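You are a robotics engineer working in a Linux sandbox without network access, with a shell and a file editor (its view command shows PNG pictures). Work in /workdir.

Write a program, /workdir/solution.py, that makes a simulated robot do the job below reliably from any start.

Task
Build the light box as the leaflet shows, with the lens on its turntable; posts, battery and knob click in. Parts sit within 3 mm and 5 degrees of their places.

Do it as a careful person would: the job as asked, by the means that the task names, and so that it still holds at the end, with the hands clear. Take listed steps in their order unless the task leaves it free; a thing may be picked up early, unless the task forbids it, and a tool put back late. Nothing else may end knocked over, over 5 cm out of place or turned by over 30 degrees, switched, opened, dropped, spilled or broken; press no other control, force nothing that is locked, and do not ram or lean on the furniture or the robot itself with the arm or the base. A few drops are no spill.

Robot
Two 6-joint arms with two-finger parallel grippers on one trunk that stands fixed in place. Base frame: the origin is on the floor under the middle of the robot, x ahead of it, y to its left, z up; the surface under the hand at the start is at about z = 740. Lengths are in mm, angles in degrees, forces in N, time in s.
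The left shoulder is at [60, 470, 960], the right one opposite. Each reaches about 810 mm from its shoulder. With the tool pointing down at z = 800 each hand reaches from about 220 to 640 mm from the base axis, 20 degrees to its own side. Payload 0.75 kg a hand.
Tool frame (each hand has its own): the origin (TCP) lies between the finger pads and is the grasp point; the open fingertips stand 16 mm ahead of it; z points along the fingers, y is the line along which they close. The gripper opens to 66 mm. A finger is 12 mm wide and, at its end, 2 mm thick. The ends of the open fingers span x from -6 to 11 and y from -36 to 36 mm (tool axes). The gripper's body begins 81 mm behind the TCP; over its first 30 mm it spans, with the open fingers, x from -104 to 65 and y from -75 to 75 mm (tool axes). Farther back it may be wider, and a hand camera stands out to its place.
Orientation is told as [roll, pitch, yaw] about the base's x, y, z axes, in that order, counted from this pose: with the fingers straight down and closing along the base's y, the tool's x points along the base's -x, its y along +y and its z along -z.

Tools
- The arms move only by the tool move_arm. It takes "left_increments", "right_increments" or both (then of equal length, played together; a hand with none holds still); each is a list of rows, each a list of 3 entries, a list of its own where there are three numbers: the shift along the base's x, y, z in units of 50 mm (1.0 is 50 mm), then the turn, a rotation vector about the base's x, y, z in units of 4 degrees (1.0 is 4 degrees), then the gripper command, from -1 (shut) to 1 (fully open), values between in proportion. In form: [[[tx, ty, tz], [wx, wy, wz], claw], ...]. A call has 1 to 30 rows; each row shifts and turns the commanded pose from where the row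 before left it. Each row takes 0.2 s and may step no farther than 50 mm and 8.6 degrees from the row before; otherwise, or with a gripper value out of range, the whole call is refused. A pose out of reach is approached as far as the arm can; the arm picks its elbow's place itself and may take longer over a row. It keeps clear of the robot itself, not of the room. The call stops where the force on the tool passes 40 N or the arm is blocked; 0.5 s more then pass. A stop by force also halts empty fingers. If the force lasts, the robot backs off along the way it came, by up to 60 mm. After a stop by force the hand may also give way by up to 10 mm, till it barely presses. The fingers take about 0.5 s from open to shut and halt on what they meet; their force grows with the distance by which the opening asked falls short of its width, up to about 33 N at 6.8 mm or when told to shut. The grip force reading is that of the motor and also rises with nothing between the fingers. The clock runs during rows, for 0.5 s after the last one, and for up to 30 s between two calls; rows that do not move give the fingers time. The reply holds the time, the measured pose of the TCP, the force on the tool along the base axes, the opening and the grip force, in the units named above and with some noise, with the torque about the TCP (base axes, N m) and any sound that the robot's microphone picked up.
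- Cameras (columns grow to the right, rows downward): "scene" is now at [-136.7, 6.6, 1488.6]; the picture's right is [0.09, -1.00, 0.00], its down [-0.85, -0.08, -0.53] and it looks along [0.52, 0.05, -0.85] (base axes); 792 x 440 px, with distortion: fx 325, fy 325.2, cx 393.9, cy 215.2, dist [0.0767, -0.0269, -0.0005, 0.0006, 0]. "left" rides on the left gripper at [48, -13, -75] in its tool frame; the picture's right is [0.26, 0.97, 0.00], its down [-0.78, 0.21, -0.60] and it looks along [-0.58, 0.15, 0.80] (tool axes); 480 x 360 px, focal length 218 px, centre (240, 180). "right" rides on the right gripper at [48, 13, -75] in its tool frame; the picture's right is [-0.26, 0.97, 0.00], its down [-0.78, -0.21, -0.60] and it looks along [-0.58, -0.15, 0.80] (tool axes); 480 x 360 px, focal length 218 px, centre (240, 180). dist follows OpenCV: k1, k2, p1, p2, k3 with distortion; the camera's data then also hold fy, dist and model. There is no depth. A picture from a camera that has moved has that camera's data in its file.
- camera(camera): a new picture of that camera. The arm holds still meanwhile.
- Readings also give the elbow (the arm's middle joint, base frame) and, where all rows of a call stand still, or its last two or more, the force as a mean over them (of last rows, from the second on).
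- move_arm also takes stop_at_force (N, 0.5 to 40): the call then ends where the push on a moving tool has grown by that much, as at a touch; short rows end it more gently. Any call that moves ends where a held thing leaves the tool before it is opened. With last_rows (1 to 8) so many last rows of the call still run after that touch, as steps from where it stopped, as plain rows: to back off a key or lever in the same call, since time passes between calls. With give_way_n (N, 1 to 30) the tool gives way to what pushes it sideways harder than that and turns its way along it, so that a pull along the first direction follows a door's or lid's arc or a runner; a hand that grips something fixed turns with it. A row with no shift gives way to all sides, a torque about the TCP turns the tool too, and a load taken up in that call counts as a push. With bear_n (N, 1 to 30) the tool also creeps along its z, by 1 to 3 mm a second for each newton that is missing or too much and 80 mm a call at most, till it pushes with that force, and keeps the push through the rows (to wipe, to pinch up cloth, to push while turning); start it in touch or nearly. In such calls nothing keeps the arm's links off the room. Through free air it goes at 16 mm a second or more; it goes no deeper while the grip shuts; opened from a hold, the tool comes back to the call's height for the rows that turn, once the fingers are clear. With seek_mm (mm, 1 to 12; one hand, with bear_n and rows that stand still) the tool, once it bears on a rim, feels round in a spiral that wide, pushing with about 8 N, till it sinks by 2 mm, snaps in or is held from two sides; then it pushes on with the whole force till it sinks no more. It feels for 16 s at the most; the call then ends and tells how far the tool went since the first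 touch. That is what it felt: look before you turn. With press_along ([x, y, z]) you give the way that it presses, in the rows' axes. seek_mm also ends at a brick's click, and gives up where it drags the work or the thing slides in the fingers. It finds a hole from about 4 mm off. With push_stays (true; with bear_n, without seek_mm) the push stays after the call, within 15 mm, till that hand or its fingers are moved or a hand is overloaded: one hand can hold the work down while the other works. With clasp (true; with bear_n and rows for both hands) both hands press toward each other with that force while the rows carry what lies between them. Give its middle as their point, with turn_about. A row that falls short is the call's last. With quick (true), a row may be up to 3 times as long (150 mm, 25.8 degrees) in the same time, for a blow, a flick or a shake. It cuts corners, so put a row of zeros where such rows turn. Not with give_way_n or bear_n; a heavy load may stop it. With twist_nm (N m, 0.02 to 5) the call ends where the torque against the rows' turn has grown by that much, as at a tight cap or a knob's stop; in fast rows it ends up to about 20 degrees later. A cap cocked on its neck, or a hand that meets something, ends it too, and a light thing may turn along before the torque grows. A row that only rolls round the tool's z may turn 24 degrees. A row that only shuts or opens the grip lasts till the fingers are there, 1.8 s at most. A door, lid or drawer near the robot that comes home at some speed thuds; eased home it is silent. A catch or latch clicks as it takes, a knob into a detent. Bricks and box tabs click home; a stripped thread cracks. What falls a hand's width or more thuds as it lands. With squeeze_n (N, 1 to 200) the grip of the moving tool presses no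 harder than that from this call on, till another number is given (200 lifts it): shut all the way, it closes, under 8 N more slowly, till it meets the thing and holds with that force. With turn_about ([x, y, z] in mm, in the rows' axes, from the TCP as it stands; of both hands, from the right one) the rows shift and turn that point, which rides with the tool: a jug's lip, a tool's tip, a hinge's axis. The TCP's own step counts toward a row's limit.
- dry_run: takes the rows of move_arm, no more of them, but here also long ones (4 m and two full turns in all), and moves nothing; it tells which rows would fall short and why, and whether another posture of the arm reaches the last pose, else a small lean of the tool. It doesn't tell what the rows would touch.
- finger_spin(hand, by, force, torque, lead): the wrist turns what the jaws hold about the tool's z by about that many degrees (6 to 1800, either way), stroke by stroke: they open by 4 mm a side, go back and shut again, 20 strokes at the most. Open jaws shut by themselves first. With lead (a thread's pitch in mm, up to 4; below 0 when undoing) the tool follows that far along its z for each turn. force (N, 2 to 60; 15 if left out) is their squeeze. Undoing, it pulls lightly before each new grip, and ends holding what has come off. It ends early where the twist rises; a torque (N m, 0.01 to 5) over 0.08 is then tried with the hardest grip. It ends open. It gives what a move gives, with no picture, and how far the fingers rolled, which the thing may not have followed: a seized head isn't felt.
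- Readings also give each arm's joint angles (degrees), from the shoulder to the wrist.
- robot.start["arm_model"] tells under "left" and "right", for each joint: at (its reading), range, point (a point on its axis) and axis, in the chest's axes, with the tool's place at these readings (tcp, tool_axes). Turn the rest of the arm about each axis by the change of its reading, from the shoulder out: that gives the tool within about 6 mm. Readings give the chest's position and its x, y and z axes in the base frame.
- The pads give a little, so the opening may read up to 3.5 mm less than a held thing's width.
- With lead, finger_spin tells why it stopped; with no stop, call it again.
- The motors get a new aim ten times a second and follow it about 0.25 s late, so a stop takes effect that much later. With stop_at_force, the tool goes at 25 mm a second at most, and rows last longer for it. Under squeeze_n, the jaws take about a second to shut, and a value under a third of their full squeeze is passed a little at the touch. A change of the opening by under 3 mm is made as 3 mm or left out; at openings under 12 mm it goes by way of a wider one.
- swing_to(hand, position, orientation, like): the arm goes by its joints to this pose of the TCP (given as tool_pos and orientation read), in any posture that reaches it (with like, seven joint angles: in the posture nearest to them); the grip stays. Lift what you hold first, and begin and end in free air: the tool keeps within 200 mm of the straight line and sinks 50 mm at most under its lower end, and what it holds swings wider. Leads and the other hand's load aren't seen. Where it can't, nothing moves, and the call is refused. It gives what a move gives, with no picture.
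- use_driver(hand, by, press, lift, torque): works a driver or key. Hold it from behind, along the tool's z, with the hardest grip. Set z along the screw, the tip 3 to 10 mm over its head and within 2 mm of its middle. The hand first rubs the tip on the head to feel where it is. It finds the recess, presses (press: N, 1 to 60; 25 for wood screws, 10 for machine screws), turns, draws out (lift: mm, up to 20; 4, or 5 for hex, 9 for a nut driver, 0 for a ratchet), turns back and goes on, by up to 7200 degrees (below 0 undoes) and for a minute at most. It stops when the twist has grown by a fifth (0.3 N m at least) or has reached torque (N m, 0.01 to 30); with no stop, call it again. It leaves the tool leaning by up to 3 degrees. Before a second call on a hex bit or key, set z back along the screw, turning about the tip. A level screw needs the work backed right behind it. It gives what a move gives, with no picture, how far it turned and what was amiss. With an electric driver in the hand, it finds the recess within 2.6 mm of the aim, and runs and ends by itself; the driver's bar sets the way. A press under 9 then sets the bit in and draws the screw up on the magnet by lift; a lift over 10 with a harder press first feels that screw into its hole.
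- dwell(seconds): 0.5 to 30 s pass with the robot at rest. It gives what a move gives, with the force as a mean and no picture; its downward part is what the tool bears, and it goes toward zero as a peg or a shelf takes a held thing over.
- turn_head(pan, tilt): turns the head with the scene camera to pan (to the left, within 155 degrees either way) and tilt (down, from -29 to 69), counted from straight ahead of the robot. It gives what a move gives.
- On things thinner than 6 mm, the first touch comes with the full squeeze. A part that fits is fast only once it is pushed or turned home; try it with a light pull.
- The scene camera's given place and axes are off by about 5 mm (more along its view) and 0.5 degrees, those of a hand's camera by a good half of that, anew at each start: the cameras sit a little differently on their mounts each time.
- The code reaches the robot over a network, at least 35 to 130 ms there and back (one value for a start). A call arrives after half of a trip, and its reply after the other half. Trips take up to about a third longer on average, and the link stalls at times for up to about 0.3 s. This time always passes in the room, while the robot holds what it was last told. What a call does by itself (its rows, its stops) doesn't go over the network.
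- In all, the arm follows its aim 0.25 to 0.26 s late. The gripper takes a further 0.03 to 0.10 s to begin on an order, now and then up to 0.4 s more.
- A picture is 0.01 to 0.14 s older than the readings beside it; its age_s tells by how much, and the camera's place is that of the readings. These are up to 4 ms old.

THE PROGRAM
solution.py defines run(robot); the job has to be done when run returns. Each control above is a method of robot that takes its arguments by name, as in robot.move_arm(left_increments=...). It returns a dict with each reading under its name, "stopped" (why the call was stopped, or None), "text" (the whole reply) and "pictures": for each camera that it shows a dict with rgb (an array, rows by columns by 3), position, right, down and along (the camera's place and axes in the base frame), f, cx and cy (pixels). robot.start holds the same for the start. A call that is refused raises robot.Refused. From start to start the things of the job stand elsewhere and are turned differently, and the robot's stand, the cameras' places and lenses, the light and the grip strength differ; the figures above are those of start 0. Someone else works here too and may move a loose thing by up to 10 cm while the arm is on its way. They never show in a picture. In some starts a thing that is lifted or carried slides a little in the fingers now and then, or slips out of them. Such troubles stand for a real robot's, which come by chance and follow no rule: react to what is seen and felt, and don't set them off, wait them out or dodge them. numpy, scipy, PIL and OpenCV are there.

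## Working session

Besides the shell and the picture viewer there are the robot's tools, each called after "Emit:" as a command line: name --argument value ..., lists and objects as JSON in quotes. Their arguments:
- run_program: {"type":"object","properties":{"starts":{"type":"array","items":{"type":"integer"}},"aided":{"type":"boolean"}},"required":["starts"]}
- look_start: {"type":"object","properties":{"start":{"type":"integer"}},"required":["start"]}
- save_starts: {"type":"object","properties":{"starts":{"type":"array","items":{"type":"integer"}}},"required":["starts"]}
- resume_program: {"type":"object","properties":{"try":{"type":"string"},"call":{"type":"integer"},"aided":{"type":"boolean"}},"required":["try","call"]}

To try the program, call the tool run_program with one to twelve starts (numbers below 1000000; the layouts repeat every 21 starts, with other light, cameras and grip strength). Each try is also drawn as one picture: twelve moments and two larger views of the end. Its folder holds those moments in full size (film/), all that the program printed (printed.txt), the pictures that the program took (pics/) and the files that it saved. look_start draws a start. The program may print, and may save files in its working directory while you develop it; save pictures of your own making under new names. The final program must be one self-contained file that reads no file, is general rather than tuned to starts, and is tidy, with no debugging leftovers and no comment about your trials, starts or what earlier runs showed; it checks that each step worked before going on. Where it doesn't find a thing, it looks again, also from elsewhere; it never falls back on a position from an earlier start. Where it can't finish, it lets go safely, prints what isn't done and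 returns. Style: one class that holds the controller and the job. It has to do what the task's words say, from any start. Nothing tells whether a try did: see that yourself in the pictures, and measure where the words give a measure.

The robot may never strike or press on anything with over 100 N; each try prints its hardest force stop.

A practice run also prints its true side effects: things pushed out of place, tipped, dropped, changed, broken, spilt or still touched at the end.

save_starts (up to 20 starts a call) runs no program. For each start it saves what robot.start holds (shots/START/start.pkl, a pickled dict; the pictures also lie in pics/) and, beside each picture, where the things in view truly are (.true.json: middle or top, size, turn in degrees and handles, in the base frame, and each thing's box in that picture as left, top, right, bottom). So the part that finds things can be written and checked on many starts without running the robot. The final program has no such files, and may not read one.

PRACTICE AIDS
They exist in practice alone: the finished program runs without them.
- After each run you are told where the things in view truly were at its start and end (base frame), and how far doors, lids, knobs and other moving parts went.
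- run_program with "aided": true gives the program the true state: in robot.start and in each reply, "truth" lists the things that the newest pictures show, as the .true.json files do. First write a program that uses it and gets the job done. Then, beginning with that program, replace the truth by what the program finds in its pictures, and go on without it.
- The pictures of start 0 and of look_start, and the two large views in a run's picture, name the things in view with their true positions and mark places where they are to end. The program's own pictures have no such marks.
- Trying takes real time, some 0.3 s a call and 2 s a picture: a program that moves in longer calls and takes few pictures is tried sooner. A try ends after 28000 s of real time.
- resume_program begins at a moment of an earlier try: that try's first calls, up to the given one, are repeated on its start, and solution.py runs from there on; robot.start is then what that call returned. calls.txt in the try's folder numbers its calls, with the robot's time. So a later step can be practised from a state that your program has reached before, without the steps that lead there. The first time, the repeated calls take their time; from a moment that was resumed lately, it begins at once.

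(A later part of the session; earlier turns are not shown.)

```bash
cd /workdir; cat src/7_job.py
```

```text
    # ------------------------------------------------------------ finding

    def survey(self):
        """Finds the deck and the parts, and learns the errors of arms and cameras."""
        for arm in self.arms:
            self.follow(arm, PARKED[None])
        self.find_deck()
        self.take_stock()
        for arm in self.arms:
            self.park(self.other(arm))
            self.calibrate(arm)

    def find_deck(self):
        """Finds the bright square of the deck with the head, wherever it stands."""
        middles = grid(np.arange(320, 660, 6), np.arange(-300, 240, 6), [DECK_HEIGHT])
        poses = each(frame(middles), spin(Z, np.arange(-9, 10, 3)))
        border = rim(-110, 110, -110, 110, 0, step=30)
        before, cov = self.deck.T, self.cov.copy()
        for pan, tilt in ((0, 45), (10, 52), (-10, 40)):
            self.robot.turn_head(pan=pan, tilt=tilt)
            view = self.take_picture()
            brightness = cv2.GaussianBlur(view.image.mean(2), (0, 0), 1)
            to_camera = inv(self.world(self.head)) @ poses
            inside, outside = (sample(brightness, project(view, put(to_camera, border[:, :3] + by * border[:, 9:12])))
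                               for by in (-7, 7))
            self.deck.T = poses[(np.clip(inside - outside, -20, 14) + inside / 25).mean(1).argmax()]
            self.doubt(self.deck, [8, 8, 1.5, 0.05, 0.05, 2], anew=True)
            if self.fit(view, self.deck, 0.6):
                self.board.T = self.deck.T
                self.cov[self.board.at] = self.cov[self.deck.at]
                self.cov[:, self.board.at] = self.cov[:, self.deck.at]
                return
        self.deck.T, self.cov = before, cov
        raise RuntimeError("the deck is not to be seen")

    def calibrate(self, arm):
        """Looks at the deck and the fingers from several sides."""
        sides, good = [], 0
        for nearest in (230, 200, 170, 170, 200, 230):
            points = put(self.deck.T, DECK_EDGES[::6, :3] + Z)
            spot = self.viewpoint(arm, points, unlike=sides, nearest=nearest, margin=50)
            self.travel(arm, spot.q)
            sides.append(spot.along)
            view = self.take_picture(arm)
            self.fit(view, arm.tool)
            self.mask_fingers(view)
            good += self.fit(view, self.deck, 0.6) > 0
            if good == 3:
                return
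        raise RuntimeError(f"the {arm.name} camera doesn't see the deck")

    def loose(self, sort):
        return [part for part in self.parts if part.kind is sort and part.place is None]

    def built(self, place):
        return next((part for part in self.parts if part.place is place), None)

    def forget(self, part):
        self.parts = [other for other in self.parts if other is not part]

    def missing(self, sort):
        return max(sum(other is sort for other, _ in STEPS) - sum(part.kind is sort for part in self.parts), 0)

    def spot(self, view, sort, spots=WORK_AREA, least=0.3):
        """Adds a part of a sort where a view shows one."""
        letdowns = sum((norm(spots - place) < 30 for other, place in self.illusions if other is sort), 0 * spots[:, 0])
        spots = spots[letdowns < 2]
        if sort.grooved or not len(spots):
            return None
        T, merit = self.detect_post(view, spots) if sort is POST else self.detect(view, sort, spots)
        if merit < least:
            return None
        if sort is POST:
            part = self.new_part(sort, T, FIXED)
            self.doubt(part, TOPPLED, frame(sort.middle))
            return part
        T, uneven = settled(sort, T, self.ground)
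        part = self.new_part(sort, T, FIXED)
        part.lean = uneven * 7 * min(1, 40 / part.solids[0, 3:5].max())
        angular = len(sort.turns) < 9
        spread = [7, 7, 0.4, 0.3, 0.3, 12] if sort is BATTERY else [4, 4, 0.4, 0.3, 0.3, 8 if angular else 0.1]
        self.doubt(part, spread + angular * part.lean * LEAN, inv(T) @ frame(put(T, [sort.middle])[0]), anew=True)
        return part

    def take_stock(self):
        """Looks over the whole table with the head."""
        self.park(*[arm for arm in self.arms if arm.load is None])
        view = self.look()
        for sort in (LENS, BAR, BATTERY, KNOB, RAIL, TURNTABLE):
            for _ in range(self.missing(sort)):
                self.spot(view, sort)

    def inspect(self, points, *bodies, arms=None, sides=None, **wishes):
        """Has a free hand look at points from its best place, unlike the sides seen so far. Gives the view, if any."""
        sides = [] if sides is None else sides
        for _ in range(3 if len(points) else 0):
            spot = best_of(self.viewpoint(arm, points, unlike=sides, **wishes)
                           for arm in arms or self.arms if arm.load is None)
            if spot is None:
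                return None
            sides.append(spot.along)
            if (path := self.way_to(spot.arm, spot.q, (22, 14))) is not None:
                self.follow(spot.arm, path[1:])
                self.set_gap(spot.arm, WIDEST)
                return self.look(spot.arm, *bodies)
        return None

    def outline(self, part):
        points = skin(part.solids[:1] + [0, 0, 0, 1.5, 1.5, 0, 0], 12)
        points = put(self.world(part), points[self.random.permutation(len(points))[:60]])
        return points[distance(points, self.room(part)) > -2] + 1.5 * Z

    def search(self, sort):
        """Looks for a missing part with the head, then from near by, first of all where it was let go. Tells whether
        it was found."""
        places, sides = SEARCH_PLACES[::-1 if sort is TURNTABLE or sort is LENS else 1], []
        if sort.name in self.released:
            last = self.released[sort.name]
            places = [last] * 3 + sorted(places, key=lambda place: norm(place - last))
        if sort.colour:
            self.take_stock()
        for place in [] if sort.grooved else places:
            if not self.missing(sort):
                break
            patch = grid(*[np.linspace(-1, 1, 5) * (100 if sort is POST else 60)] * 2, [0]) + np.r_[place, 0]
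            patch[:, 2] = self.ground(patch) + 10
            if view := self.inspect(put(self.board.T, patch), sides=sides if place is places[0] else [],
                                    nearest=220 if sort is POST else 170):
                self.spot(view, sort, WORK_AREA[norm(WORK_AREA - place) < 220])
        if not self.missing(sort):
            return True
        self.illusions = []
        for other, T in RACKED:
            if other is sort and all(norm((part.T - T)[:3, 3]) > 20 for part in self.loose(sort)):
                part = self.new_part(sort, T, [3, 3, 3, 2, 2, 4])
                part.racked, part.lean = True, 8
        return False

    def examine(self, part):
        """Measures a loose part from near by, from up to three sides, or gives it up as lost."""
        sort, sides, glimpsed = part.kind, [], False
        was = put(inv(self.board.T) @ self.world(part), [sort.middle])[0, :2]
        for least in (0.6, 0.55, 0.5):
            view = self.inspect(self.outline(part), sides=sides, nearest=110 + part.solids[0, 3:6].max() / 2)
            if view is None:
                break
            part.sure = (part.parent is self.deck or not sort.colour) and self.fit(view, part, least) > 0
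            if not (part.sure or part.racked):
                self.forget(part)
                found = self.spot(view, sort, was + grid(*[np.arange(-24, 25, 1.5)] * 2), 0.5) if sort.colour else None
                glimpsed |= found is not None
                found = found or self.spot(view, sort, was + grid(*[np.arange(-120, 121, 3)] * 2), 0.4)
                if found is None:
                    self.parts.append(part)
                    continue
                part = found
                if sort is BATTERY:
                    self.turn_battery(view, part)
                part.sure = self.fit(view, part, least) > 0
            if part.sure:
                return
        self.forget(part)
        self.illusions += [(sort, was)] * (1 if glimpsed else 2)

    def find(self, sort):
        """Makes sure of the loose parts of a sort."""
        for _ in range(5):
            found = not self.missing(sort) or self.search(sort)
            for part in self.loose(sort):
                if not part.sure:
                    self.examine(part)
            if not (found and self.missing(sort)):
                break
        if not self.loose(sort):
            raise RuntimeError(f"the {sort.name} is not to be found")

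    # ------------------------------------------------------------ handling

    def holds(self, arm):
        return arm.gap > max(arm.width - 4.5, 0.6)

    def close_on(self, arm, part, grip, width):
        """Closes a hand on a resting or held part."""
        def tool(back):
            return self.world(part) @ grip @ shift(z=-back)

        if not self.held(part):
            self.make_way(arm, [tool(0), tool(STAND_OFF), shift(z=part.kind.rise) @ tool(0)])
        self.set_gap(arm, opening(width))
        self.travel(arm, self.solve(arm, tool(STAND_OFF)))
        part.sure, was = False, part.T[:3, 3]
        seen = self.look(arm, part).met[0] > part.kind.convincing or self.setbacks > part.kind.patience
        if part.parent is self.board and not part.fast and (not seen or norm(part.T[:3, 3] - was) > 6):
            raise RuntimeError(f"the {part.name} is not where it was")
        part.fast = False
        heading = tool(0)[:3, 2]
        self.slide(arm, tool(34))
        self.settle(arm, tool(22), heading, [PAD], (opening(width) - width) / 4)
        if self.steer(arm, tool(0), heading, [PAD])[0] @ heading > 4:
            self.slide(arm, tool(STAND_OFF), 0, 15)
            raise RuntimeError(f"the fingers met something on their way to the {part.name}")
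        arm.width = width
        self.set_gap(arm, 0)
        if not self.holds(arm) or arm.gap > width + 2:
            self.let_go(arm)
            raise RuntimeError(f"the fingers did not close on the {part.name}")
        part.sure = True

    def grasp(self, arm, part, grip, width):
        self.close_on(arm, part, grip, width)
        about = self.world(arm.tool) @ frame(PAD)
        seat = untwist(inv(about) @ self.world(part) @ grip @ frame(PAD)) * [1, 0, 1, 0, 1, 0]
        part.parent, part.T = arm.tool, frame(PAD) @ twist(seat) @ frame(-PAD) @ inv(grip)
        self.hang(part, arm.tool, [1.2, 0.3, 1.2, 0.6, 2, 0.6], about)
        arm.load = part

    def let_go(self, arm):
        """Opens a hand and draws it back along its fingers."""
        self.ease(arm)
        self.set_gap(arm, opening(arm.width))
        arm.load = None
        with suppress(RuntimeError):  # at the joints' limits the next route leads out
            self.slide(arm, self.aimed(arm) @ shift(z=-STAND_OFF), leeway=15)

    def put_down(self, arm, base, spread):
        part = arm.load
        self.hang(part, base, spread, frame(self.world(part)[:3, 3]))
        self.released[part.name] = put(inv(self.board.T) @ self.world(part), [part.kind.middle])[0, :2]
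        self.let_go(arm)

    def abandon(self, arm):
        """Opens a hand whose load sticks or has slipped out. The part will be looked for where it was taken from."""
        part = arm.load
        self.put_down(arm, self.board, FIXED)
        part.T, part.sure, part.lean = part.origin, False, 8
        self.doubt(part, [3, 3, 3, 2, 2, 4], anew=True)

    def check_load(self, arm, *watchers):
        """Measures how the load sits in the fingers. Tells whether it was seen."""
        part = arm.load
        if not self.holds(arm):
            raise RuntimeError(f"the {part.name} has slipped out")
        self.doubt(part, SLIDE, inv(part.T) @ frame(PAD))
        return any([self.look(watcher, part).met[0] for watcher in watchers or [arm]])

    def pick(self, plan):
        arm, part = plan.arm, plan.part
        part.origin = inv(self.board.T) @ self.world(part)
        self.grasp(arm, part, plan.grip, plan.width)
        start = self.world(arm.tool)
        with suppress(InterruptedError, RuntimeError):
            self.rise(arm, part.kind.rise)
        if (self.world(arm.tool) - start)[2, 3] < part.kind.rise - 15:
            self.abandon(arm)
            raise RuntimeError(f"the {part.name} did not come up")
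        self.check_load(arm)

    def hand_over(self, arm, plan):
        part = arm.load
        self.travel(arm, self.solve(arm, plan.pose @ inv(part.T)))
        self.check_load(arm)
        self.grasp(plan.taker, part, plan.grip, plan.width)
        self.let_go(arm)
        self.check_load(plan.taker)

    def set_down(self, arm, pose):
        def tool(height):
            return shift(z=height) @ pose @ inv(part.T)

        part = arm.load
        self.make_way(arm, [tool(30), tool(0), tool(0) @ shift(z=-STAND_OFF)])
        self.travel(arm, self.solve(arm, tool(max(30, part.kind.rise))))
        self.check_load(arm)
        self.slide(arm, tool(8))
        self.slide(arm, tool(-1.5), trust=0)
        self.put_down(arm, self.board, [2, 2, 1, 2, 2, 3])
        part.sure = bool(self.look(arm, part).met[0])

    def change_grip(self, arm, finals):
        part = arm.load
        plan = self.plan_change(arm, part, inv(part.T), arm.width, finals)
        plan = plan or self.plan_hand_over(arm, part, inv(part.T), arm.width, [part.kind.costs] * 2)
        if plan is None:
            raise RuntimeError(f"no way to take the {part.name} as it must be held")
        if plan.taker:
            self.hand_over(arm, plan)
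        else:
            self.set_down(arm, plan.pose)

    # ------------------------------------------------------------ pushing far parts nearer

    def within_reach(self, part):
        sort, T, room = part.kind, self.world(part), self.room_at_rest(part)
        return min(self.access(arm, sort, T, sort.grips, sort.widths, sort.rise, room, -1)[0].min()
                   for arm in self.arms) < 6

    def push(self, arm, part, plan):
        """One stroke with the post that a hand holds."""
        def tool(pose, height):
            return shift(z=height) @ self.world(part) @ pose @ inv(stick.T)

        stick = arm.load
        tools = [tool(pose, height) for pose in (plan.start, plan.end) for height in (0, STICK_LIFT)]
        self.make_way(arm, tools)
        self.travel(arm, self.solve(arm, tools[1]))
        self.check_load(arm)
        self.inspect(np.vstack([self.outline(part)[:30], put(self.world(stick), POST.sights)]), part, stick,
                     arms=[self.other(arm)], others=self.sweep(arm, tools), nearest=170)
        self.slide(arm, tool(plan.start, 20), 0.8)
        self.slide(arm, tool(plan.start, 0), 0.5)
        part.sure = False
        self.slide(arm, tool(plan.end, 0), 0, 8)
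        self.slide(arm, tool(plan.end @ frame(5 * unit((inv(plan.end) @ plan.start)[:3, 3])), STICK_LIFT), leeway=15)
        part.T = part.T @ plan.outcome
< truncated lines 316-420 >
...ack")

    def find_deck_again(self):
        sides = []
        for _ in range(4):
            view = self.inspect(put(self.deck.T, grid([-112, -60, 0], [-112, 0, 112], [2])), sides=sides, nearest=220)
            if view and view.deck_met > 0.8:
                return

    def bring_tips(self, plan, gap, body):
        """Brings the fingertips over the place of a planned touch on a body, and corrects the plan by a look."""
        relative = inv(self.world(body)) @ plan.tool
        self.make_way(plan.arm, [plan.tool, shift(z=30) @ plan.tool])
        self.set_gap(plan.arm, gap)
        self.travel(plan.arm, self.solve(plan.arm, shift(z=20) @ plan.tool))
        self.look(plan.arm, *[body] * (body is not self.deck))
        plan.tool = self.world(body) @ relative
        self.slide(plan.arm, shift(z=13) @ plan.tool)

    # ------------------------------------------------------------ building in

    def watch(self, arm, tools, sides):
        """Has the other hand look at where a load is about to go in. Tells whether it was seen."""
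        part = arm.load
        under = [other for other in self.parts if other.kind is part.kind.under and other.place is not None]
        view = self.inspect(put(self.world(part), part.kind.sights), *under, part, arms=[self.other(arm)], sides=sides,
                            others=self.sweep(arm, tools), nearest=part.kind.nearest, slope=part.kind.slope)
        if view and not view.met[-1]:
            self.cov[part.at, part.at] += self.mishap(part) / 9
        return bool(view and view.met[-1])

    def stand_off(self, part, place):
        """How far each foot of a load is from where it belongs, in the axes of its place."""
        return put(inv(self.deck.T @ place) @ self.world(part), part.kind.feet) - part.kind.feet

    def height(self, part, place):
        return self.stand_off(part, place)[:, 2].max()

    def line_up(self, arm, place, tool, watch):
        """Brings a hovering load square and close over its place."""
        part, sort = arm.load, arm.load.kind
        self.slide(arm, tool(sort.entry + 13))
        if not self.look(self.other(arm), part).met[0]:
            watch()
        for _ in range(3):
            if norm(np.ptp(self.stand_off(part, place)[:, :2], axis=0)) < 0.7 * sort.play:
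                break
            self.slide(arm, tool(sort.entry + HOVER))
            self.slide(arm, tool(sort.entry + 13))
        self.settle(arm, tool(sort.entry + 3), -Z, put(part.T, sort.feet), 0.6 * sort.play)

    def lower(self, arm, place, tool, home, drop):
        """Takes a load down into its place, pushing where it sticks. Tells whether it got in."""
        part, sort, force = arm.load, arm.load.kind, 0
        for _ in range(24):
            before = self.height(part, place)
            if before < drop + (4 if sort.clicks or sort.grooved else 2):
                return True
            goal = max(before - np.clip(abs(sort.entry - 1.5 - before), 6, 40), drop - 1)
            if force:
                self.bear_down(arm, tool(before), force)
            else:
                self.steer(arm, tool(goal), -Z, put(part.T, sort.feet))
            if len(sort.feet) > 1 and sort.entry - 8 < before < sort.entry + 3:
                self.check_load(arm, self.other(arm))
            gone = before - self.height(part, place)
            force = 0 if gone > (1.2 if force else 0.35 * (before - goal)) else force + 6
            if force > (12 if before < sort.entry - 6 else sort.shove):
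                return before < np.clip(sort.entry - 6, 4, 70 if home else 10)
        return False

    def seat(self, arm, place, tool, home, watch):
        """Gives a lowered load the last push. Tells whether it is safe to let go."""
        part, sort = arm.load, arm.load.kind
        if sort.clicks and home:
            self.press(arm, tool(1), (14, 22, 29))
        elif not sort.grooved and (1.2 if sort.entry else -9) < self.height(part, place) < 4:
            self.steer(arm, tool(-2), -Z, put(part.T, sort.feet))
        if self.clicked or sort.grooved:
            return True
        self.ease(arm)
        seen = self.check_load(arm, self.other(arm)) or watch() or len(sort.feet) == 1
        aside = np.abs(self.stand_off(part, place)[:, :2]).max()
        return seen and aside < sort.play + 3 * (sort.entry > 0) and self.height(part, place) < max(sort.entry - 5, 3)

    def press(self, arm, tool, forces):
        """Pushes down, harder each time, till there is a click."""
        for force in forces:
            if self.clicked or self.bear_down(arm, tool, force) or self.world(arm.tool)[2, 3] < tool[2, 3] - 7:
                break
        self.doubt(self.deck, [0.7, 0.7, 0.01, 0.01, 0.01, 0.2])

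    def press_top(self, part):
        """Presses a part home with the fingertips; they stand on both sides of a post's pin."""
        gap, top = (10 if part.kind is POST else 0), 2 * part.kind.middle
        plan = self.plan_touch(put(self.world(part), [top])[0] + 14 * Z, gap, -14 * Z, -Z)
        plan.tool = shift(z=-14) @ plan.tool
        self.bring_tips(plan, gap, part)
        self.settle(plan.arm, shift(z=3) @ plan.tool, -Z, [TIP], 1.2)
        self.steer(plan.arm, plan.tool, -Z, [TIP])
        self.press(plan.arm, plan.tool, (14, 26, 34, 40, 48))
        self.ease(plan.arm)
        self.rise(plan.arm, 30)

    def insert(self, arm, place, grip, home, drop):
        """Lowers a load into a place, which is its home or else its rack, and lets go within a drop of the bottom."""
        part, sort, watcher = arm.load, arm.load.kind, self.other(arm)
        turn = min(sort.turns, key=lambda turn: norm(untwist(inv(self.deck.T @ place @ turn @ inv(part.T)) @ grip)))

        def tool(height):
            return shift(z=height) @ self.deck.T @ place @ turn @ inv(part.T)

        def watch():
            return self.watch(arm, tools, sides)

        hover = sort.entry + HOVER
        tools = [tool(hover), tool(hover / 2), tool(drop), tool(drop) @ shift(z=-STAND_OFF)]
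        self.make_way(arm, tools)
        self.travel(arm, self.solve(arm, tool(hover)))
        self.check_load(arm)
        self.clicked, sides = False, [unit(self.world(part)[:3, 3] - self.world(arm.camera)[:3, 3])]
        for attempt in range(10 if sort.grooved else 5):
            for views in range(3):
                if self.uncertainty(part) > sort.play / 3 or views == attempt % 2 == 0:
                    watch()
            self.line_up(arm, place @ turn, tool, watch)
            with suppress(InterruptedError):
                if self.lower(arm, place @ turn, tool, home, drop) and self.seat(arm, place @ turn, tool, home, watch):
                    break
            if self.clicked:
                break
            self.ease(arm)
            self.rise(arm, hover - 2 - self.stand_off(part, place @ turn)[:, 2].min())
            self.doubt(self.deck, [0.7, 0.7, 0.01, 0.01, 0.01, 0.15])
            self.check_load(arm, arm, watcher)
        else:
            raise RuntimeError(f"the {sort.name} does not go in")
        self.put_down(arm, self.deck if home else self.board, [1.2, 1.2, 1.5, 0.8, 0.8, 1])
        if not home:
            part.T, part.fast = part.origin, True
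        elif sort.entry:
            part.T = place @ turn
        else:
            part.T = shift(*(part.T - place)[:2, 3]) @ place
            self.doubt(part, [3, 3, 0.4, 0.2, 0.2, 0.1], anew=True)

    def miss(self, part, place):
        """How far a part lies from a place: on the level, upward, and turned. And the place's like turn for it."""
        sort = part.kind
        errors = untwist(frame(-sort.middle) @ inv(place @ sort.turns) @ part.T @ frame(sort.middle))
        best = norm(errors[:, 3:]).argmin()
        error = errors[best]
        turned = norm(error[3:5] if len(sort.turns) > 9 else error[3:])
        return np.array([norm(error[:2]), error[2], turned]), place @ sort.turns[best]

    def measure(self, part):
        """Fits a part from where the hands stand, else from a better place."""
        part.sure, sides = any([self.look(arm, part).met[0] for arm in self.arms]), []
        for _ in range(3):
            if part.sure:
                return
            view = self.inspect(self.outline(part), part, sides=sides, nearest=part.kind.nearest, slope=part.kind.slope)
            part.sure = bool(view and view.met[0])

    def confirm(self, part, place):
        """Books a part that was let go as built in, if it is: it has clicked, has been felt to run down its grooves,
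        or is seen in place. One that has not clicked yet is pressed home first."""
        sort = part.kind
        if sort.clicks and not self.clicked:
            self.measure(part)
            if (self.miss(part, place)[0] < [3, 7, 6]).all():
                self.press_top(part)
                self.doubt(part, [0.3, 0.3, 1.5, 0.3, 0.3, 0.3])
        if not (self.clicked or sort.grooved):
            self.measure(part)
        miss, exact = self.miss(part, place)
        if self.clicked or sort.grooved or sort.clicks and part.sure and (miss < [2, 0.8, 3]).all():
            part.T, part.fast = exact, True
            self.doubt(part, [0.2, 0.2, 0.2, 0.1, 0.1, 0.3], anew=True)
        elif sort.clicks or not part.sure or (miss > [min(sort.precision + 0.25 * self.setbacks, 2.9), 2.9, 4]).any():
            raise RuntimeError(f"the {part.name} is not home")
        part.place = place

    def holder(self):
        return next((arm for arm in self.arms if arm.load), None)

    def deliver(self, place, home=True):
        """Puts the load into a place if the grip allows it, and tells so; else changes the grip."""
        arm = self.holder()
        part, sort = arm.load, arm.load.kind
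        for drop in sort.drops if home else [0]:
            cost, tool = self.access(arm, sort, shift(z=drop) @ self.deck.T @ place, inv(part.T)[None], arm.width,
                                     sort.entry + HOVER - drop, self.room(part), leeway=2)
            if cost[0] < 12:
                self.insert(arm, place, tool[0], home, drop)
                return True
        self.change_grip(arm, self.final_grips(part, place))
        return False

    def put_back(self):
        """Returns a load to where it was taken from."""
        for _ in range(3):
            arm = self.holder()
            if arm and not arm.load.racked:
                self.set_down(arm, self.board.T @ arm.load.origin)
            elif arm:
                self.deliver(inv(self.deck.T) @ self.board.T @ arm.load.origin, home=False)

    def step(self, sort, place):
        """One step of the leaflet."""
        if self.holder() and (self.holder().load.kind is not sort or sort.colour and self.setbacks % 3 == 2):
            self.put_back()
        if sort is LENS and not self.holder():
            self.draw_deck(HANDY_DECK)
        for _ in range(6):
            if self.holder():
                part = self.holder().load
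                if self.deliver(place):
                    return self.confirm(part, place)
            else:
                self.find(sort)
                parts = self.loose(sort)
                parts = [part for part in parts if norm((self.world(part) - self.deck.T @ place)[:2, 3]) < 25] or parts
                finals = self.final_grips(parts[0], place)
                strays, racked = ([part for part in parts if part.racked == flag] for flag in (False, True))
                if plan := self.plan_fetch(strays, finals) or self.plan_fetch(racked, finals):
                    self.pick(plan)
                elif sort.set_down:
                    self.rake(parts[0])
                else:
                    parts[0].sure = False
                    break
        raise RuntimeError(f"the {sort.name} can't be brought to its place")

    def recover(self):
        """After trouble: finds out what the hands still hold, and gets them clear."""
        for arm in self.arms:
            self.rest(arm)
            part = arm.load
            if part and part.parent is not arm.tool:
                self.let_go(arm)
            elif part and not self.holds(arm):
                self.abandon(arm)
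            elif part:
                heights = np.arange(0, 161, 10)
                q = self.solve(arm, shift(z=heights) @ self.aimed(arm))
                if height := heights[(self.clearance(arm, q, arm.gap, self.room(part), part) > 3).argmax()]:
                    self.rise(arm, height)

    def persist(self, action, *arguments, tries=9):
        """Tries an action till it works. Tells whether it did."""
        for self.setbacks in range(tries):
            try:
                if self.setbacks:
                    self.recover()
                action(*arguments)
                return True
            except (RuntimeError, InterruptedError, self.robot.Refused) as trouble:
                print(f"Trouble: {trouble}.")
        return False

    def review(self):
        """Looks over the finished work and strikes off what has come out of place."""
        def astray(part):
            return (self.miss(part, part.place)[0] > [3, 3, 5]).any()

        lying, sides, seen = [part for part in self.parts if part.place is not None and not part.fast], [], False
        for part in lying:
            self.doubt(part, [1, 1, 1, 0.5, 0.5, 0.5])
        for _ in range(2):
            points = put(self.deck.T, grid([-95, 0, 95], [-85, 0, 85], [80, 170]))
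            view = self.inspect(points, *lying, sides=sides, nearest=240)
            seen = seen | (np.array(view.met if view else [0] * len(lying)) > 0)
        for part, found in zip(lying, seen):
            if astray(part) or not found:
                part.T = self.miss(part, part.place)[1]
                self.doubt(part, [2, 2, 2, 1, 1, 1], anew=True)
                view = self.inspect(self.outline(part), part, nearest=part.kind.nearest)
                if view and view.met[0] and astray(part):
                    part.place = None

    def empty_hands(self):
        self.recover()
        self.put_back()

    def build(self):
        if self.persist(self.survey, tries=2):
            for _ in range(2):
                if not all(self.built(place) or self.persist(self.step, sort, place) for sort, place in STEPS):
                    break
                self.persist(self.review, tries=2)
                if all(self.built(place) for _, place in STEPS):
                    break
            self.persist(self.empty_hands, tries=2)
            if not self.deck_is_back():
                self.persist(self.return_deck, tries=2)
                self.persist(self.review, tries=2)
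            self.persist(self.park, *self.arms, tries=2)
        undone = [f"fitting the {sort.name}" for sort, place in STEPS if not self.built(place)]
        undone += ["sliding the deck back"] * (not self.deck_is_back())
        print("Not done: " + ", ".join(undone) + "." if undone else "The light box is built.")


def run(robot):
    LightBoxBuilder(robot).build()
```

```bash
cd /workdir; cat src/2_kit.py
```

```text
# ---------------------------------------------------------------- the kit
# The deck's frame lies on its top at the centre pin, x toward the leaflet. The deck is loose on the work
# board, whose frame is where the deck's is at first. A part's frame lies at its foot, z up as it is built in.

DECK_HEIGHT, TABLE_TOP, BOARD_TOP = 770.0, -30.0, -22.0
WORK_AREA = grid(np.arange(-210, 270, 3), np.arange(-500, 460, 3))
SEARCH_PLACES = [(160, 220), (160, 80), (160, -120), (20, 150), (120, 360), (-20, 300), (60, -300), (-150, 80),
                 (-120, -320), (-165, -180), (-165, -40)]
HANDY_DECK = 448.0  # here both arms reach all round the deck with bent elbows
NEAREST_DECK = 400.0  # here it leaves room to get at what lies behind it
LONGEST_DRAW = 70.0  # any farther, and the near posts would stand beyond the board's edge
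LEFT_MOVED = 44.0  # how far from its first place the deck may stay
STICK_HEIGHT, STICK_LIFT = 22.5, 34.0  # of a pushing post's foot over the board, and between strokes
SPAN, POST_HEIGHT, RAIL_HEIGHT, TURNTABLE_TOP = 95.0, 140.0, 12.0, 24.0
SHAFT, POCKET = (-11.0, -134.0, 0.0), (37.0, -134.0, -14.0)
CORNERS = [(SPAN, -SPAN), (SPAN, SPAN), (-SPAN, -SPAN), (-SPAN, SPAN)]
BOARD_SOLIDS = np.array([block(-160, 200, -400, 400, -60, BOARD_TOP), block(-121, -89, 144, 366, -40, -4),
                         block(-3, 13, 181, 339, -40, 7), block(107, 123, 181, 339, -40, 7)])
DECK_SOLIDS = np.array([block(-110, 110, -110, 110, -40, 0), block(-29, 74, -155, -100, -40, 0),
                        drum(3.5, -5, 11), drum(3, -5, 10, *SHAFT[:2])])
DECK_EDGES = np.vstack(
    [rim(-110, 110, -110, 110, 0, mark=BRIGHTER, step=6)]
    + [rim(x - 6.3, x + 6.3, y - 6.3, y + 6.3, 0, mark=BRIGHTER, hole=True) for x, y in CORNERS]
    + [line((-29, -155, 0), (74, -155, 0), Z, -Y), line((-29, -155, 0), (-29, -112, 0), Z, -X),
       line((74, -155, 0), (74, -112, 0), Z, X)])
LEAFLET = shift(222, 0, TABLE_TOP) @ spin(Y, 27), np.array([block(0, 60, -200, 300, 0, 330)])
SURROUNDINGS = np.array([block(-500, 1500, -1200, 1200, 500, 740), block(-500, 195, -700, 700, 500, 810)]
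                        + [drum(r, 700, top, 60, y) for r, top in ((130, 830), (60, 980)) for y in (-470, 470)])


def pinches(points, closing, width, cost):
    """Grips at points of a part, closing along one of its axes and coming from all round that axis."""
    along = X if closing is Z else -Z
    turns = frame(axes=np.c_[np.cross(closing, along), closing, along]) @ spin(Z, [0, 180])
    frames = each(frame(points), each(turns, spin(Y, np.arange(0, 360, 7.5)))) @ frame(-PAD)
    return frames, np.full(len(frames), float(width)), cost(put(frames, [PAD])[:, 0], frames[:, :3, 2])


def kind(name, solids, edges, grips, turns, **traits):
    """A sort of part. It fits in `turns` ways round its z and lies about in one of its `rests`. It goes into its place
    over the last `entry` mm if its `feet` are within `play`, bears a `shove` where it sticks, and is to end within
    `precision`. Unless a `convincing` share of its edges is met it may have been moved, a doubt that lasts for
    `patience` setbacks. Its `sights` are watched from as near as `nearest`, at about a `slope`."""
    solids = np.array(solids, float)
    frames, widths, costs = (np.concatenate(column) for column in zip(*grips))
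    balls = hand_balls(1)
    balls[:, 3] += np.where(balls[:, 4] == 0, 5, -0.5)
    points = put(frames, balls[:, :3] + (widths[:, None] / 2 * balls[:, 4])[..., None] * Y)
    keep = (distance(points, arrange([(frame(), solids)])) > balls[:, 3]).all(1)
    if turns > 1:
        keep &= frames[:, :3, 1].sum(1) > 0
    defaults = dict(colour=None, tint=traits.get("colour"), clicks=False, grooved=False, under=None, set_down=False,
                    rests=[frame()], rise=25.0, drops=[0], feet=np.zeros((1, 3)), play=2.0, shove=12, precision=2.9,
                    convincing=0, patience=1, sights=circle(solids[0, 3] + 2, 2)[:, :3], nearest=120, slope=45)
    return Record(name=name, solids=solids, edges=np.vstack(edges), balls=filling(solids),
                  grips=frames[keep], widths=widths[keep], costs=costs[keep], middle=solids[0, :3],
                  turns=spin(Z, np.arange(turns) * 360 / turns), **{**defaults, **traits})


def slant(direction):
    return np.arccos(np.clip(-direction[:, 2], -1, 1)) / RAD


def post_edges():
    side = [line((10, 10, 0), (10, 10, POST_HEIGHT), X, Y), line((6, 6, -14), (6, 6, 0), X, Y, SHADED, 3)]
    for way in (-1, 1):
        side += [line((10, 2.6 * way, 0), (10, 2.6 * way, POST_HEIGHT), X, -way * Y, BRIGHTER, 10),
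                 line((10, 2.6 * way, 0), (10, 10 * way, 0), -Z, X),
                 line((10, 2.6 * way, POST_HEIGHT), (10, 10 * way, POST_HEIGHT), Z, X)]
    return [moved(turn, np.vstack(side)) for turn in spin(Z, [0, 90, 180, 270])]


def battery_edges():
    """A foot with sharp edges and a chamfer, under a body with round ones."""
    edges = [rim(-27.8, 27.8, -12.9, 12.9, 3.5, -Z, CURVED, step=4), rim(-25.5, 25.5, -10.6, 10.6, 0.3, -Z, step=4)]
    edges[0][:, 6:9] = unit(1.5 * edges[0][:, 9:12] - Z)
    edges[1][:, 9:12] = unit(1.5 * edges[1][:, 9:12] - Z)
    for a, b in grid([-1, 1], [-1, 1]):
        corner, mirror = np.array([24.8 * a, 10 * b, 60.6]), np.array([a, b, 1])
        edges.append(line(mirror * [27.8, 12.9, 3], mirror * [27.8, 12.9, 15], a * X, b * Y, step=3))
        for end, one, two in (([1, 1, 0.27], X, Y), ([0, 1, 1], Y, Z), ([1, 0, 1], X, Z)):
            normals = [mirror * (np.cos(angle) * one + np.sin(angle) * two) for angle in np.arange(0, 91, 15) * RAD]
            edges += [line(corner + 3 * first, corner * end + 3 * first, first, second, CURVED, 4) for first, second in
                      zip(normals, normals[1:])]
    return edges


def beam(name, half_length, half_width, height, pins, **traits):
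    holes = [circle(4.25, height, mark=BRIGHTER, hole=True, x=x) for x in (-SPAN, SPAN)]
    return kind(name, [block(-half_length, half_length, -half_width, half_width, 0, height)]
                + [drum(3, height - 1, height + 11, x) for x in pins],
                [box_edges(half_length, half_width, 0, height, 2.5, 9)] + holes,
                [pinches(grid(np.arange(-48, 49, 12), [0], [10]), Y, 2 * half_width,
                         lambda at, way: (at[:, 0] / 25)**2 + (slant(way) / 60)**2)], 2, entry=11.0,
                feet=grid([-SPAN, SPAN], [0], [0]), play=2.4, precision=1.8, convincing=0.66, patience=4,
                nearest=170, slope=30, sights=grid([-105, -95, -50, 50, 95, 105], [-13, 13], [-12, 6]), **traits)


def panel(name, **traits):
    points = np.vstack([grid(np.arange(-72, 73, 12), [0], [125]), grid([-77, 77], [0], [35, 65, 95])])
    return kind(name, [block(-89, 89, -1.5, 1.5, 0, 137)], [box_edges(89, 1.5, 0, 137, 6, 6)],
                [pinches(points, Y, 3, lambda at, way: (at[:, 0] / 40)**2 + (slant(way) / 70)**2)], 2,
                entry=POST_HEIGHT, rise=150.0, nearest=170, sights=grid([-85, -45, 0, 45, 85], [-3, 3], [0, 30]),
                feet=grid([-87, 87], [0], [0]), play=1.3, shove=0, grooved=True, drops=[0, 18, 36], under=POST,
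                **traits)


TURNTABLE = kind("turntable", [drum(29, 13.5, 24), drum(17.5, 0, 14)],
                 [circle(29, 24), circle(29, 13.5, -Z), barrel(29, 13.5, 24),
                  circle(17.5, 0.3, -Z), barrel(17.5, 0, 13)],
                 [pinches([(0, 0, 19)], Y, 58, lambda at, way: (slant(way) / 40)**2)], 24,
                 colour="dark", entry=11.0, set_down=True)
LENS = kind("lens", [drum(23.5, 0, 46)],
            [circle(23.5, 46, mark=CURVED), circle(24, 44.8, mark=DARKER), circle(24, 38.1, mark=BRIGHTER),
             barrel(24, 38.5, 44.5), barrel(24.25, 22, 34)],
            [pinches([(0, 0, 28), (0, 0, 36)], Y, 49, lambda at, way: (slant(way) / 40)**2)], 24,
            colour="red ring", under=TURNTABLE, entry=0.0, precision=1.5, set_down=True)
KNOB = kind("knob", [drum(11, 0, 18)], [circle(11, 18), circle(11, 0, -Z), barrel(11, 0, 18)],
            [pinches([(0, 0, 12)], Y, 22, lambda at, way: (slant(way) / 40)**2)], 24,
            colour="orange", entry=10.0, clicks=True, set_down=True)
BATTERY = kind("battery", [block(-28, 28, -13, 13, 0, 64)], battery_edges(),
               [pinches(grid([0], [0, -4], [18, 32, 46]), X, 56, lambda at, way: (at[:, 2] / 16 - 2)**2 - at[:, 1] / 4),
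                pinches(grid([0], [0], [32, 50]), Y, 26, lambda at, way: (slant(way) / 60)**2),
                pinches(grid([-12, 0, 12], [-5], [32]), Z, 64, lambda at, way: 7 + np.abs(at[:, 0]) / 12)], 1,
               colour="green", entry=14.0, clicks=True, set_down=True, rise=35.0, rests=[spin(X, -90)])
POST = kind("post", [block(-10, 10, -10, 10, 0, POST_HEIGHT), block(-6, 6, -6, 6, -16, 1),
                     drum(3.1, POST_HEIGHT - 1, POST_HEIGHT + 11)], post_edges(),
            [pinches(grid([0], [0], [45, 65, 85, 105, 120, 132]), Y, 20,
                     lambda at, way: ((at[:, 2] - 100) / 50)**2 + ((slant(way) - 50) / 35)**2)], 4,
            entry=16.0, clicks=True, rise=40.0, feet=grid([0], [0], [-16]),
            sights=grid([-11, 11], [-11, 11], [-20, 0, 30]))
# Held like this, a post hangs from the fingers as a stick with which to push things.
STICK_GRIPS = ((put(POST.grips, [PAD])[:, 0, 2] > 130) & (np.abs(slant(POST.grips[:, :3, 2]) - 52.5) < 3)
               & (POST.grips[:, 2, 0] < 0))
BACKDROP = panel("backdrop", tint="blue")
DIFFUSER = panel("diffuser")
RAIL = beam("rail", 106, 9, RAIL_HEIGHT, (-50, 50), colour="dark", under=POST)
BAR = beam("light bar", 107, 11, 13, (), colour="gold", under=RAIL)

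# The leaflet's steps: a sort of part and its place on the deck.
STEPS = ([(TURNTABLE, np.eye(4)), (LENS, shift(z=TURNTABLE_TOP)), (KNOB, frame(SHAFT)), (BATTERY, frame(POCKET))]
         + [(POST, shift(x, y)) for x, y in CORNERS]
         + [(BACKDROP, shift(SPAN) @ spin(Z, 90)), (DIFFUSER, shift(y=-SPAN)), (DIFFUSER, shift(y=SPAN))]
         + [(RAIL, shift(0, y, POST_HEIGHT)) for y in (SPAN, -SPAN)]
         + [(BAR, shift(x, 0, POST_HEIGHT + RAIL_HEIGHT) @ spin(Z, 90)) for x in (50, -50)])
# Where the racks on the work board hold their parts.
RACKED = ([(POST, shift(-105, y, -5)) for y in (165, 225, 285, 345)] + [(BACKDROP, shift(60, 200, -19))]
          + [(DIFFUSER, shift(60, y, -19)) for y in (260, 320)])


def top_of(solids, points):
    """Height of some blocks, or else of the table, under points."""
    over = (np.abs(points[..., None, :2] - solids[:, :2]) <= solids[:, 3:5]).all(-1)
    return np.where(over, solids[:, 2] + solids[:, 5], TABLE_TOP).max(-1)


def skin(solids, step=3.0):
    """Points spread through solids, out to their surfaces."""
    points = []
    for solid in solids:
        inner = grid(*[np.linspace(-h, h, 2 + int(2 * h / step)) for h in solid[3:6]])
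        if solid[6]:
            inner[:, :2] *= np.minimum(1, solid[3] / np.maximum(norm(inner[:, :2]), 1e-6))[:, None]
        points.append(inner + solid[:3])
    return np.vstack(points)


def contour(size, is_round, height):
    """Points round a block or a drum of some half sizes."""
    if is_round:
        return circle(size[0], height)[::2, :3]
    square = grid(*[np.linspace(-1, 1, 7)] * 2, [1])
    return square[np.abs(square[:, :2]).max(1) == 1] * [size[0], size[1], height]


def pushed(half, rounding, rods, friction=0.5, gyration=32.0):
    """The poses that a block with rounded corners goes through as upright rods push it, each along its own
    row of points. Points are complex numbers in the block's first frame."""
    place, turn, poses = np.zeros(len(rods), complex), np.zeros(len(rods)), []
    for rod, way in zip(rods.T[1:], np.diff(rods).T):
        rod, way = np.exp(-1j * turn) * [rod - place, way]
        touch = np.clip(rod.real, -half[0], half[0]) + 1j * np.clip(rod.imag, -half[1], half[1])
        inward = np.exp(1j * np.angle(touch - rod))
        way, lever = way / inward, 1j * touch / inward
        force = way - lever * (lever.conj() * way).real / (gyration**2 + np.abs(lever)**2)
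        force = 1 + 1j * np.clip(force.imag / np.maximum(force.real, 1e-3), -friction, friction)
        turning = (lever.conj() * force).real / gyration**2
        amount = np.maximum(rounding - np.abs(touch - rod), 0) / (1 + turning * lever.real)
        place, turn = place + amount * force * inward * np.exp(1j * turn), turn + amount * turning
        poses.append(shift(place.real, place.imag) @ spin(Z, turn / RAD))
    return np.stack(poses, 1)


def settled(sort, T, ground):
    """The pose in which a part comes to rest from T, and whether it lies near a step in the ground."""
    points = put(T, skin(sort.solids))
    points = points[points[:, 2] < points[:, 2].min() + 1]
    middle = put(T, [sort.middle])[0]
    lever = points[:, :2] - middle[:2]
    rise, along_x, along_y = linprog([1, 0, 0], -np.c_[np.ones(len(points)), lever], points[:, 2] - ground(points),
                                     bounds=[(None, None), (-0.4, 0.4), (-0.4, 0.4)]).x
    about = frame(np.r_[middle[:2], points[:, 2].min()])
    uneven = np.ptp(ground(points[:, None] + grid([-4, 4], [-4, 4], [0]))) > 0
    return about @ twist([0, 0, rise, along_y / RAD, -along_x / RAD, 0]) @ inv(about) @ T, uneven
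```

```bash
cd /workdir; sed -n 312,440p src/7_job.py
```

```text
        self.slide(arm, tool(plan.end, 0), 0, 8)
        self.slide(arm, tool(plan.end @ frame(5 * unit((inv(plan.end) @ plan.start)[:3, 3])), STICK_LIFT), leeway=15)
        part.T = part.T @ plan.outcome

    def rake(self, part):
        """Pushes a part that no hand can take to where one can. A post serves as a stick and goes back to its rack."""
        sort = part.kind
        self.find(POST)
        plan = best_of(self.plan_rake(arm, part) for arm in self.arms)
        if plan is None:
            part.sure = False
            self.draw_deck(NEAREST_DECK)
            raise RuntimeError(f"the {sort.name} is out of reach")
        arm = plan.arm
        self.pick(plan.fetch)
        if not plan.fetch.direct:
            self.change_grip(plan.fetch.arm, plan.finals)
        jammed = False
        for _ in range(16):
            plan = None if jammed else self.plan_push(arm, part)
            if plan is None:
                break
            start = self.footing(part)[0]
            self.push(arm, part, plan)
            meant = norm((self.footing(part)[0] - start)[:2, 3])
            self.examine(part)
            if not self.loose(sort):  # the other hand can't see there
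                self.parts, self.illusions = self.parts + [part], []
                break
            part = self.loose(sort)[0]
            if self.within_reach(part):
                break
            moved = norm((self.footing(part)[0] - start)[:2, 3])
            jammed = moved < meant / 3 - 3 and self.way_of_deck(NEAREST_DECK)[0] < -20
        self.put_back()
        if jammed:
            part.sure = False
            self.draw_deck(NEAREST_DECK)

    # ------------------------------------------------------------ sliding the deck

    def shove(self, arm, way, force):
        """Goes along a way with a force. Gives how far the hand got on the level."""
        start = self.world(arm.tool)
        with suppress(InterruptedError):
            self.follow(arm, self.straight(arm, frame(way) @ self.aimed(arm)), 0, force)
        arm.aim = arm.read
        return (self.world(arm.tool) - start)[:3, 3] * [1, 1, 0]

    def way_of_deck(self, x):
        """How far the deck may still be drawn toward a nearer place."""
        draw = np.clip(self.board.T[0, 3] - x, 0, LONGEST_DRAW)
        return (self.board.T - self.deck.T)[:3, 3] * [1, 1, 0] - (draw if draw > 60 else min(draw, LEFT_MOVED - 6)) * X

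    def draw_deck(self, x):
        """Draws the deck toward a nearer place by the turntable, which sits on its pin."""
        def way():
            return self.way_of_deck(x)

        if way()[0] > -20:
            return
        part = self.built(STEPS[0][1])
        tools = each(self.world(part) @ TURNTABLE.turns, TURNTABLE.grips)
        plan = self.plan_stroke(tools, np.resize(TURNTABLE.costs, len(tools)), 58, way(), self.room(part))
        if plan is None:
            raise RuntimeError("no hand can draw the deck")
        arm, force = plan.arm, 10
        self.make_way(arm, [plan.tool, frame(way()) @ plan.tool])
        self.close_on(arm, part, inv(self.world(part)) @ plan.tool, 58)
        try:
            for _ in range(8):
                before = way()
                if before[0] > -12:
                    break
                gone = self.shove(arm, before * min(0.7, 25 / norm(before)), force * unit(before) - 4 * Z)
                self.deck.T = frame(gone) @ self.deck.T
                self.doubt(self.deck, [3, 3, 0.1, 0.02, 0.02, 1 + norm(gone) / 15])
                self.look(arm)
                force += 1.5 * (norm(before - way()) < 4)
        finally:
            self.let_go(arm)
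        self.look(arm, part)

    def deck_is_back(self):
        moved = (inv(self.board.T) @ self.deck.T)[:2, 3]
        return norm(moved) < LEFT_MOVED or moved[0] > -25

    def return_deck(self):
        """Slides the deck back toward its first place with a fingertip, a little harder each time. It swings toward the
        end of its near side that is pushed, so the end away from the racks is preferred."""
        for force in range(11, 22):
            if self.deck_is_back():
                return
            way, ahead = np.sign(untwist(inv(self.board.T) @ self.deck.T)[5] - 10), self.deck.T[:3, 0]
            choices = grid([-23 * way, -35 * way], np.arange(30, 61, 7.5), np.arange(-90, 91, 30))
            tools = self.deck.T @ shift(-120, 70 * way, -10) @ pointing(*choices.T) @ frame(-TIP)
            plan = self.plan_stroke(tools, np.zeros(len(tools)), 0, 24 * ahead, self.room(), [self.arms[int(way < 0)]])
            if plan is None:
                break
            self.bring_tips(plan, 0, self.deck)
            self.slide(plan.arm, plan.tool, 0.5)
            gone = max(self.shove(plan.arm, 24 * ahead, force * ahead) @ ahead - 8, 0)
            self.deck.T = self.deck.T @ twist(gone * np.array([0.75, 0.3 * way, 0, 0, 0, -0.28 * way]))
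            self.doubt(self.deck, [2 + gone / 6, 2 + gone / 4, 0.1, 0.02, 0.02, 1 + gone / 10])
            self.ease(plan.arm)
            self.slide(plan.arm, frame(25 * Z - 20 * ahead) @ self.aimed(plan.arm), leeway=15)
            self.find_deck_again()
        raise RuntimeError("the deck does not slide back")

    def find_deck_again(self):
        sides = []
        for _ in range(4):
            view = self.inspect(put(self.deck.T, grid([-112, -60, 0], [-112, 0, 112], [2])), sides=sides, nearest=220)
            if view and view.deck_met > 0.8:
                return

    def bring_tips(self, plan, gap, body):
        """Brings the fingertips over the place of a planned touch on a body, and corrects the plan by a look."""
        relative = inv(self.world(body)) @ plan.tool
        self.make_way(plan.arm, [plan.tool, shift(z=30) @ plan.tool])
        self.set_gap(plan.arm, gap)
        self.travel(plan.arm, self.solve(plan.arm, shift(z=20) @ plan.tool))
        self.look(plan.arm, *[body] * (body is not self.deck))
        plan.tool = self.world(body) @ relative
        self.slide(plan.arm, shift(z=13) @ plan.tool)

    # ------------------------------------------------------------ building in

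    def watch(self, arm, tools, sides):
```

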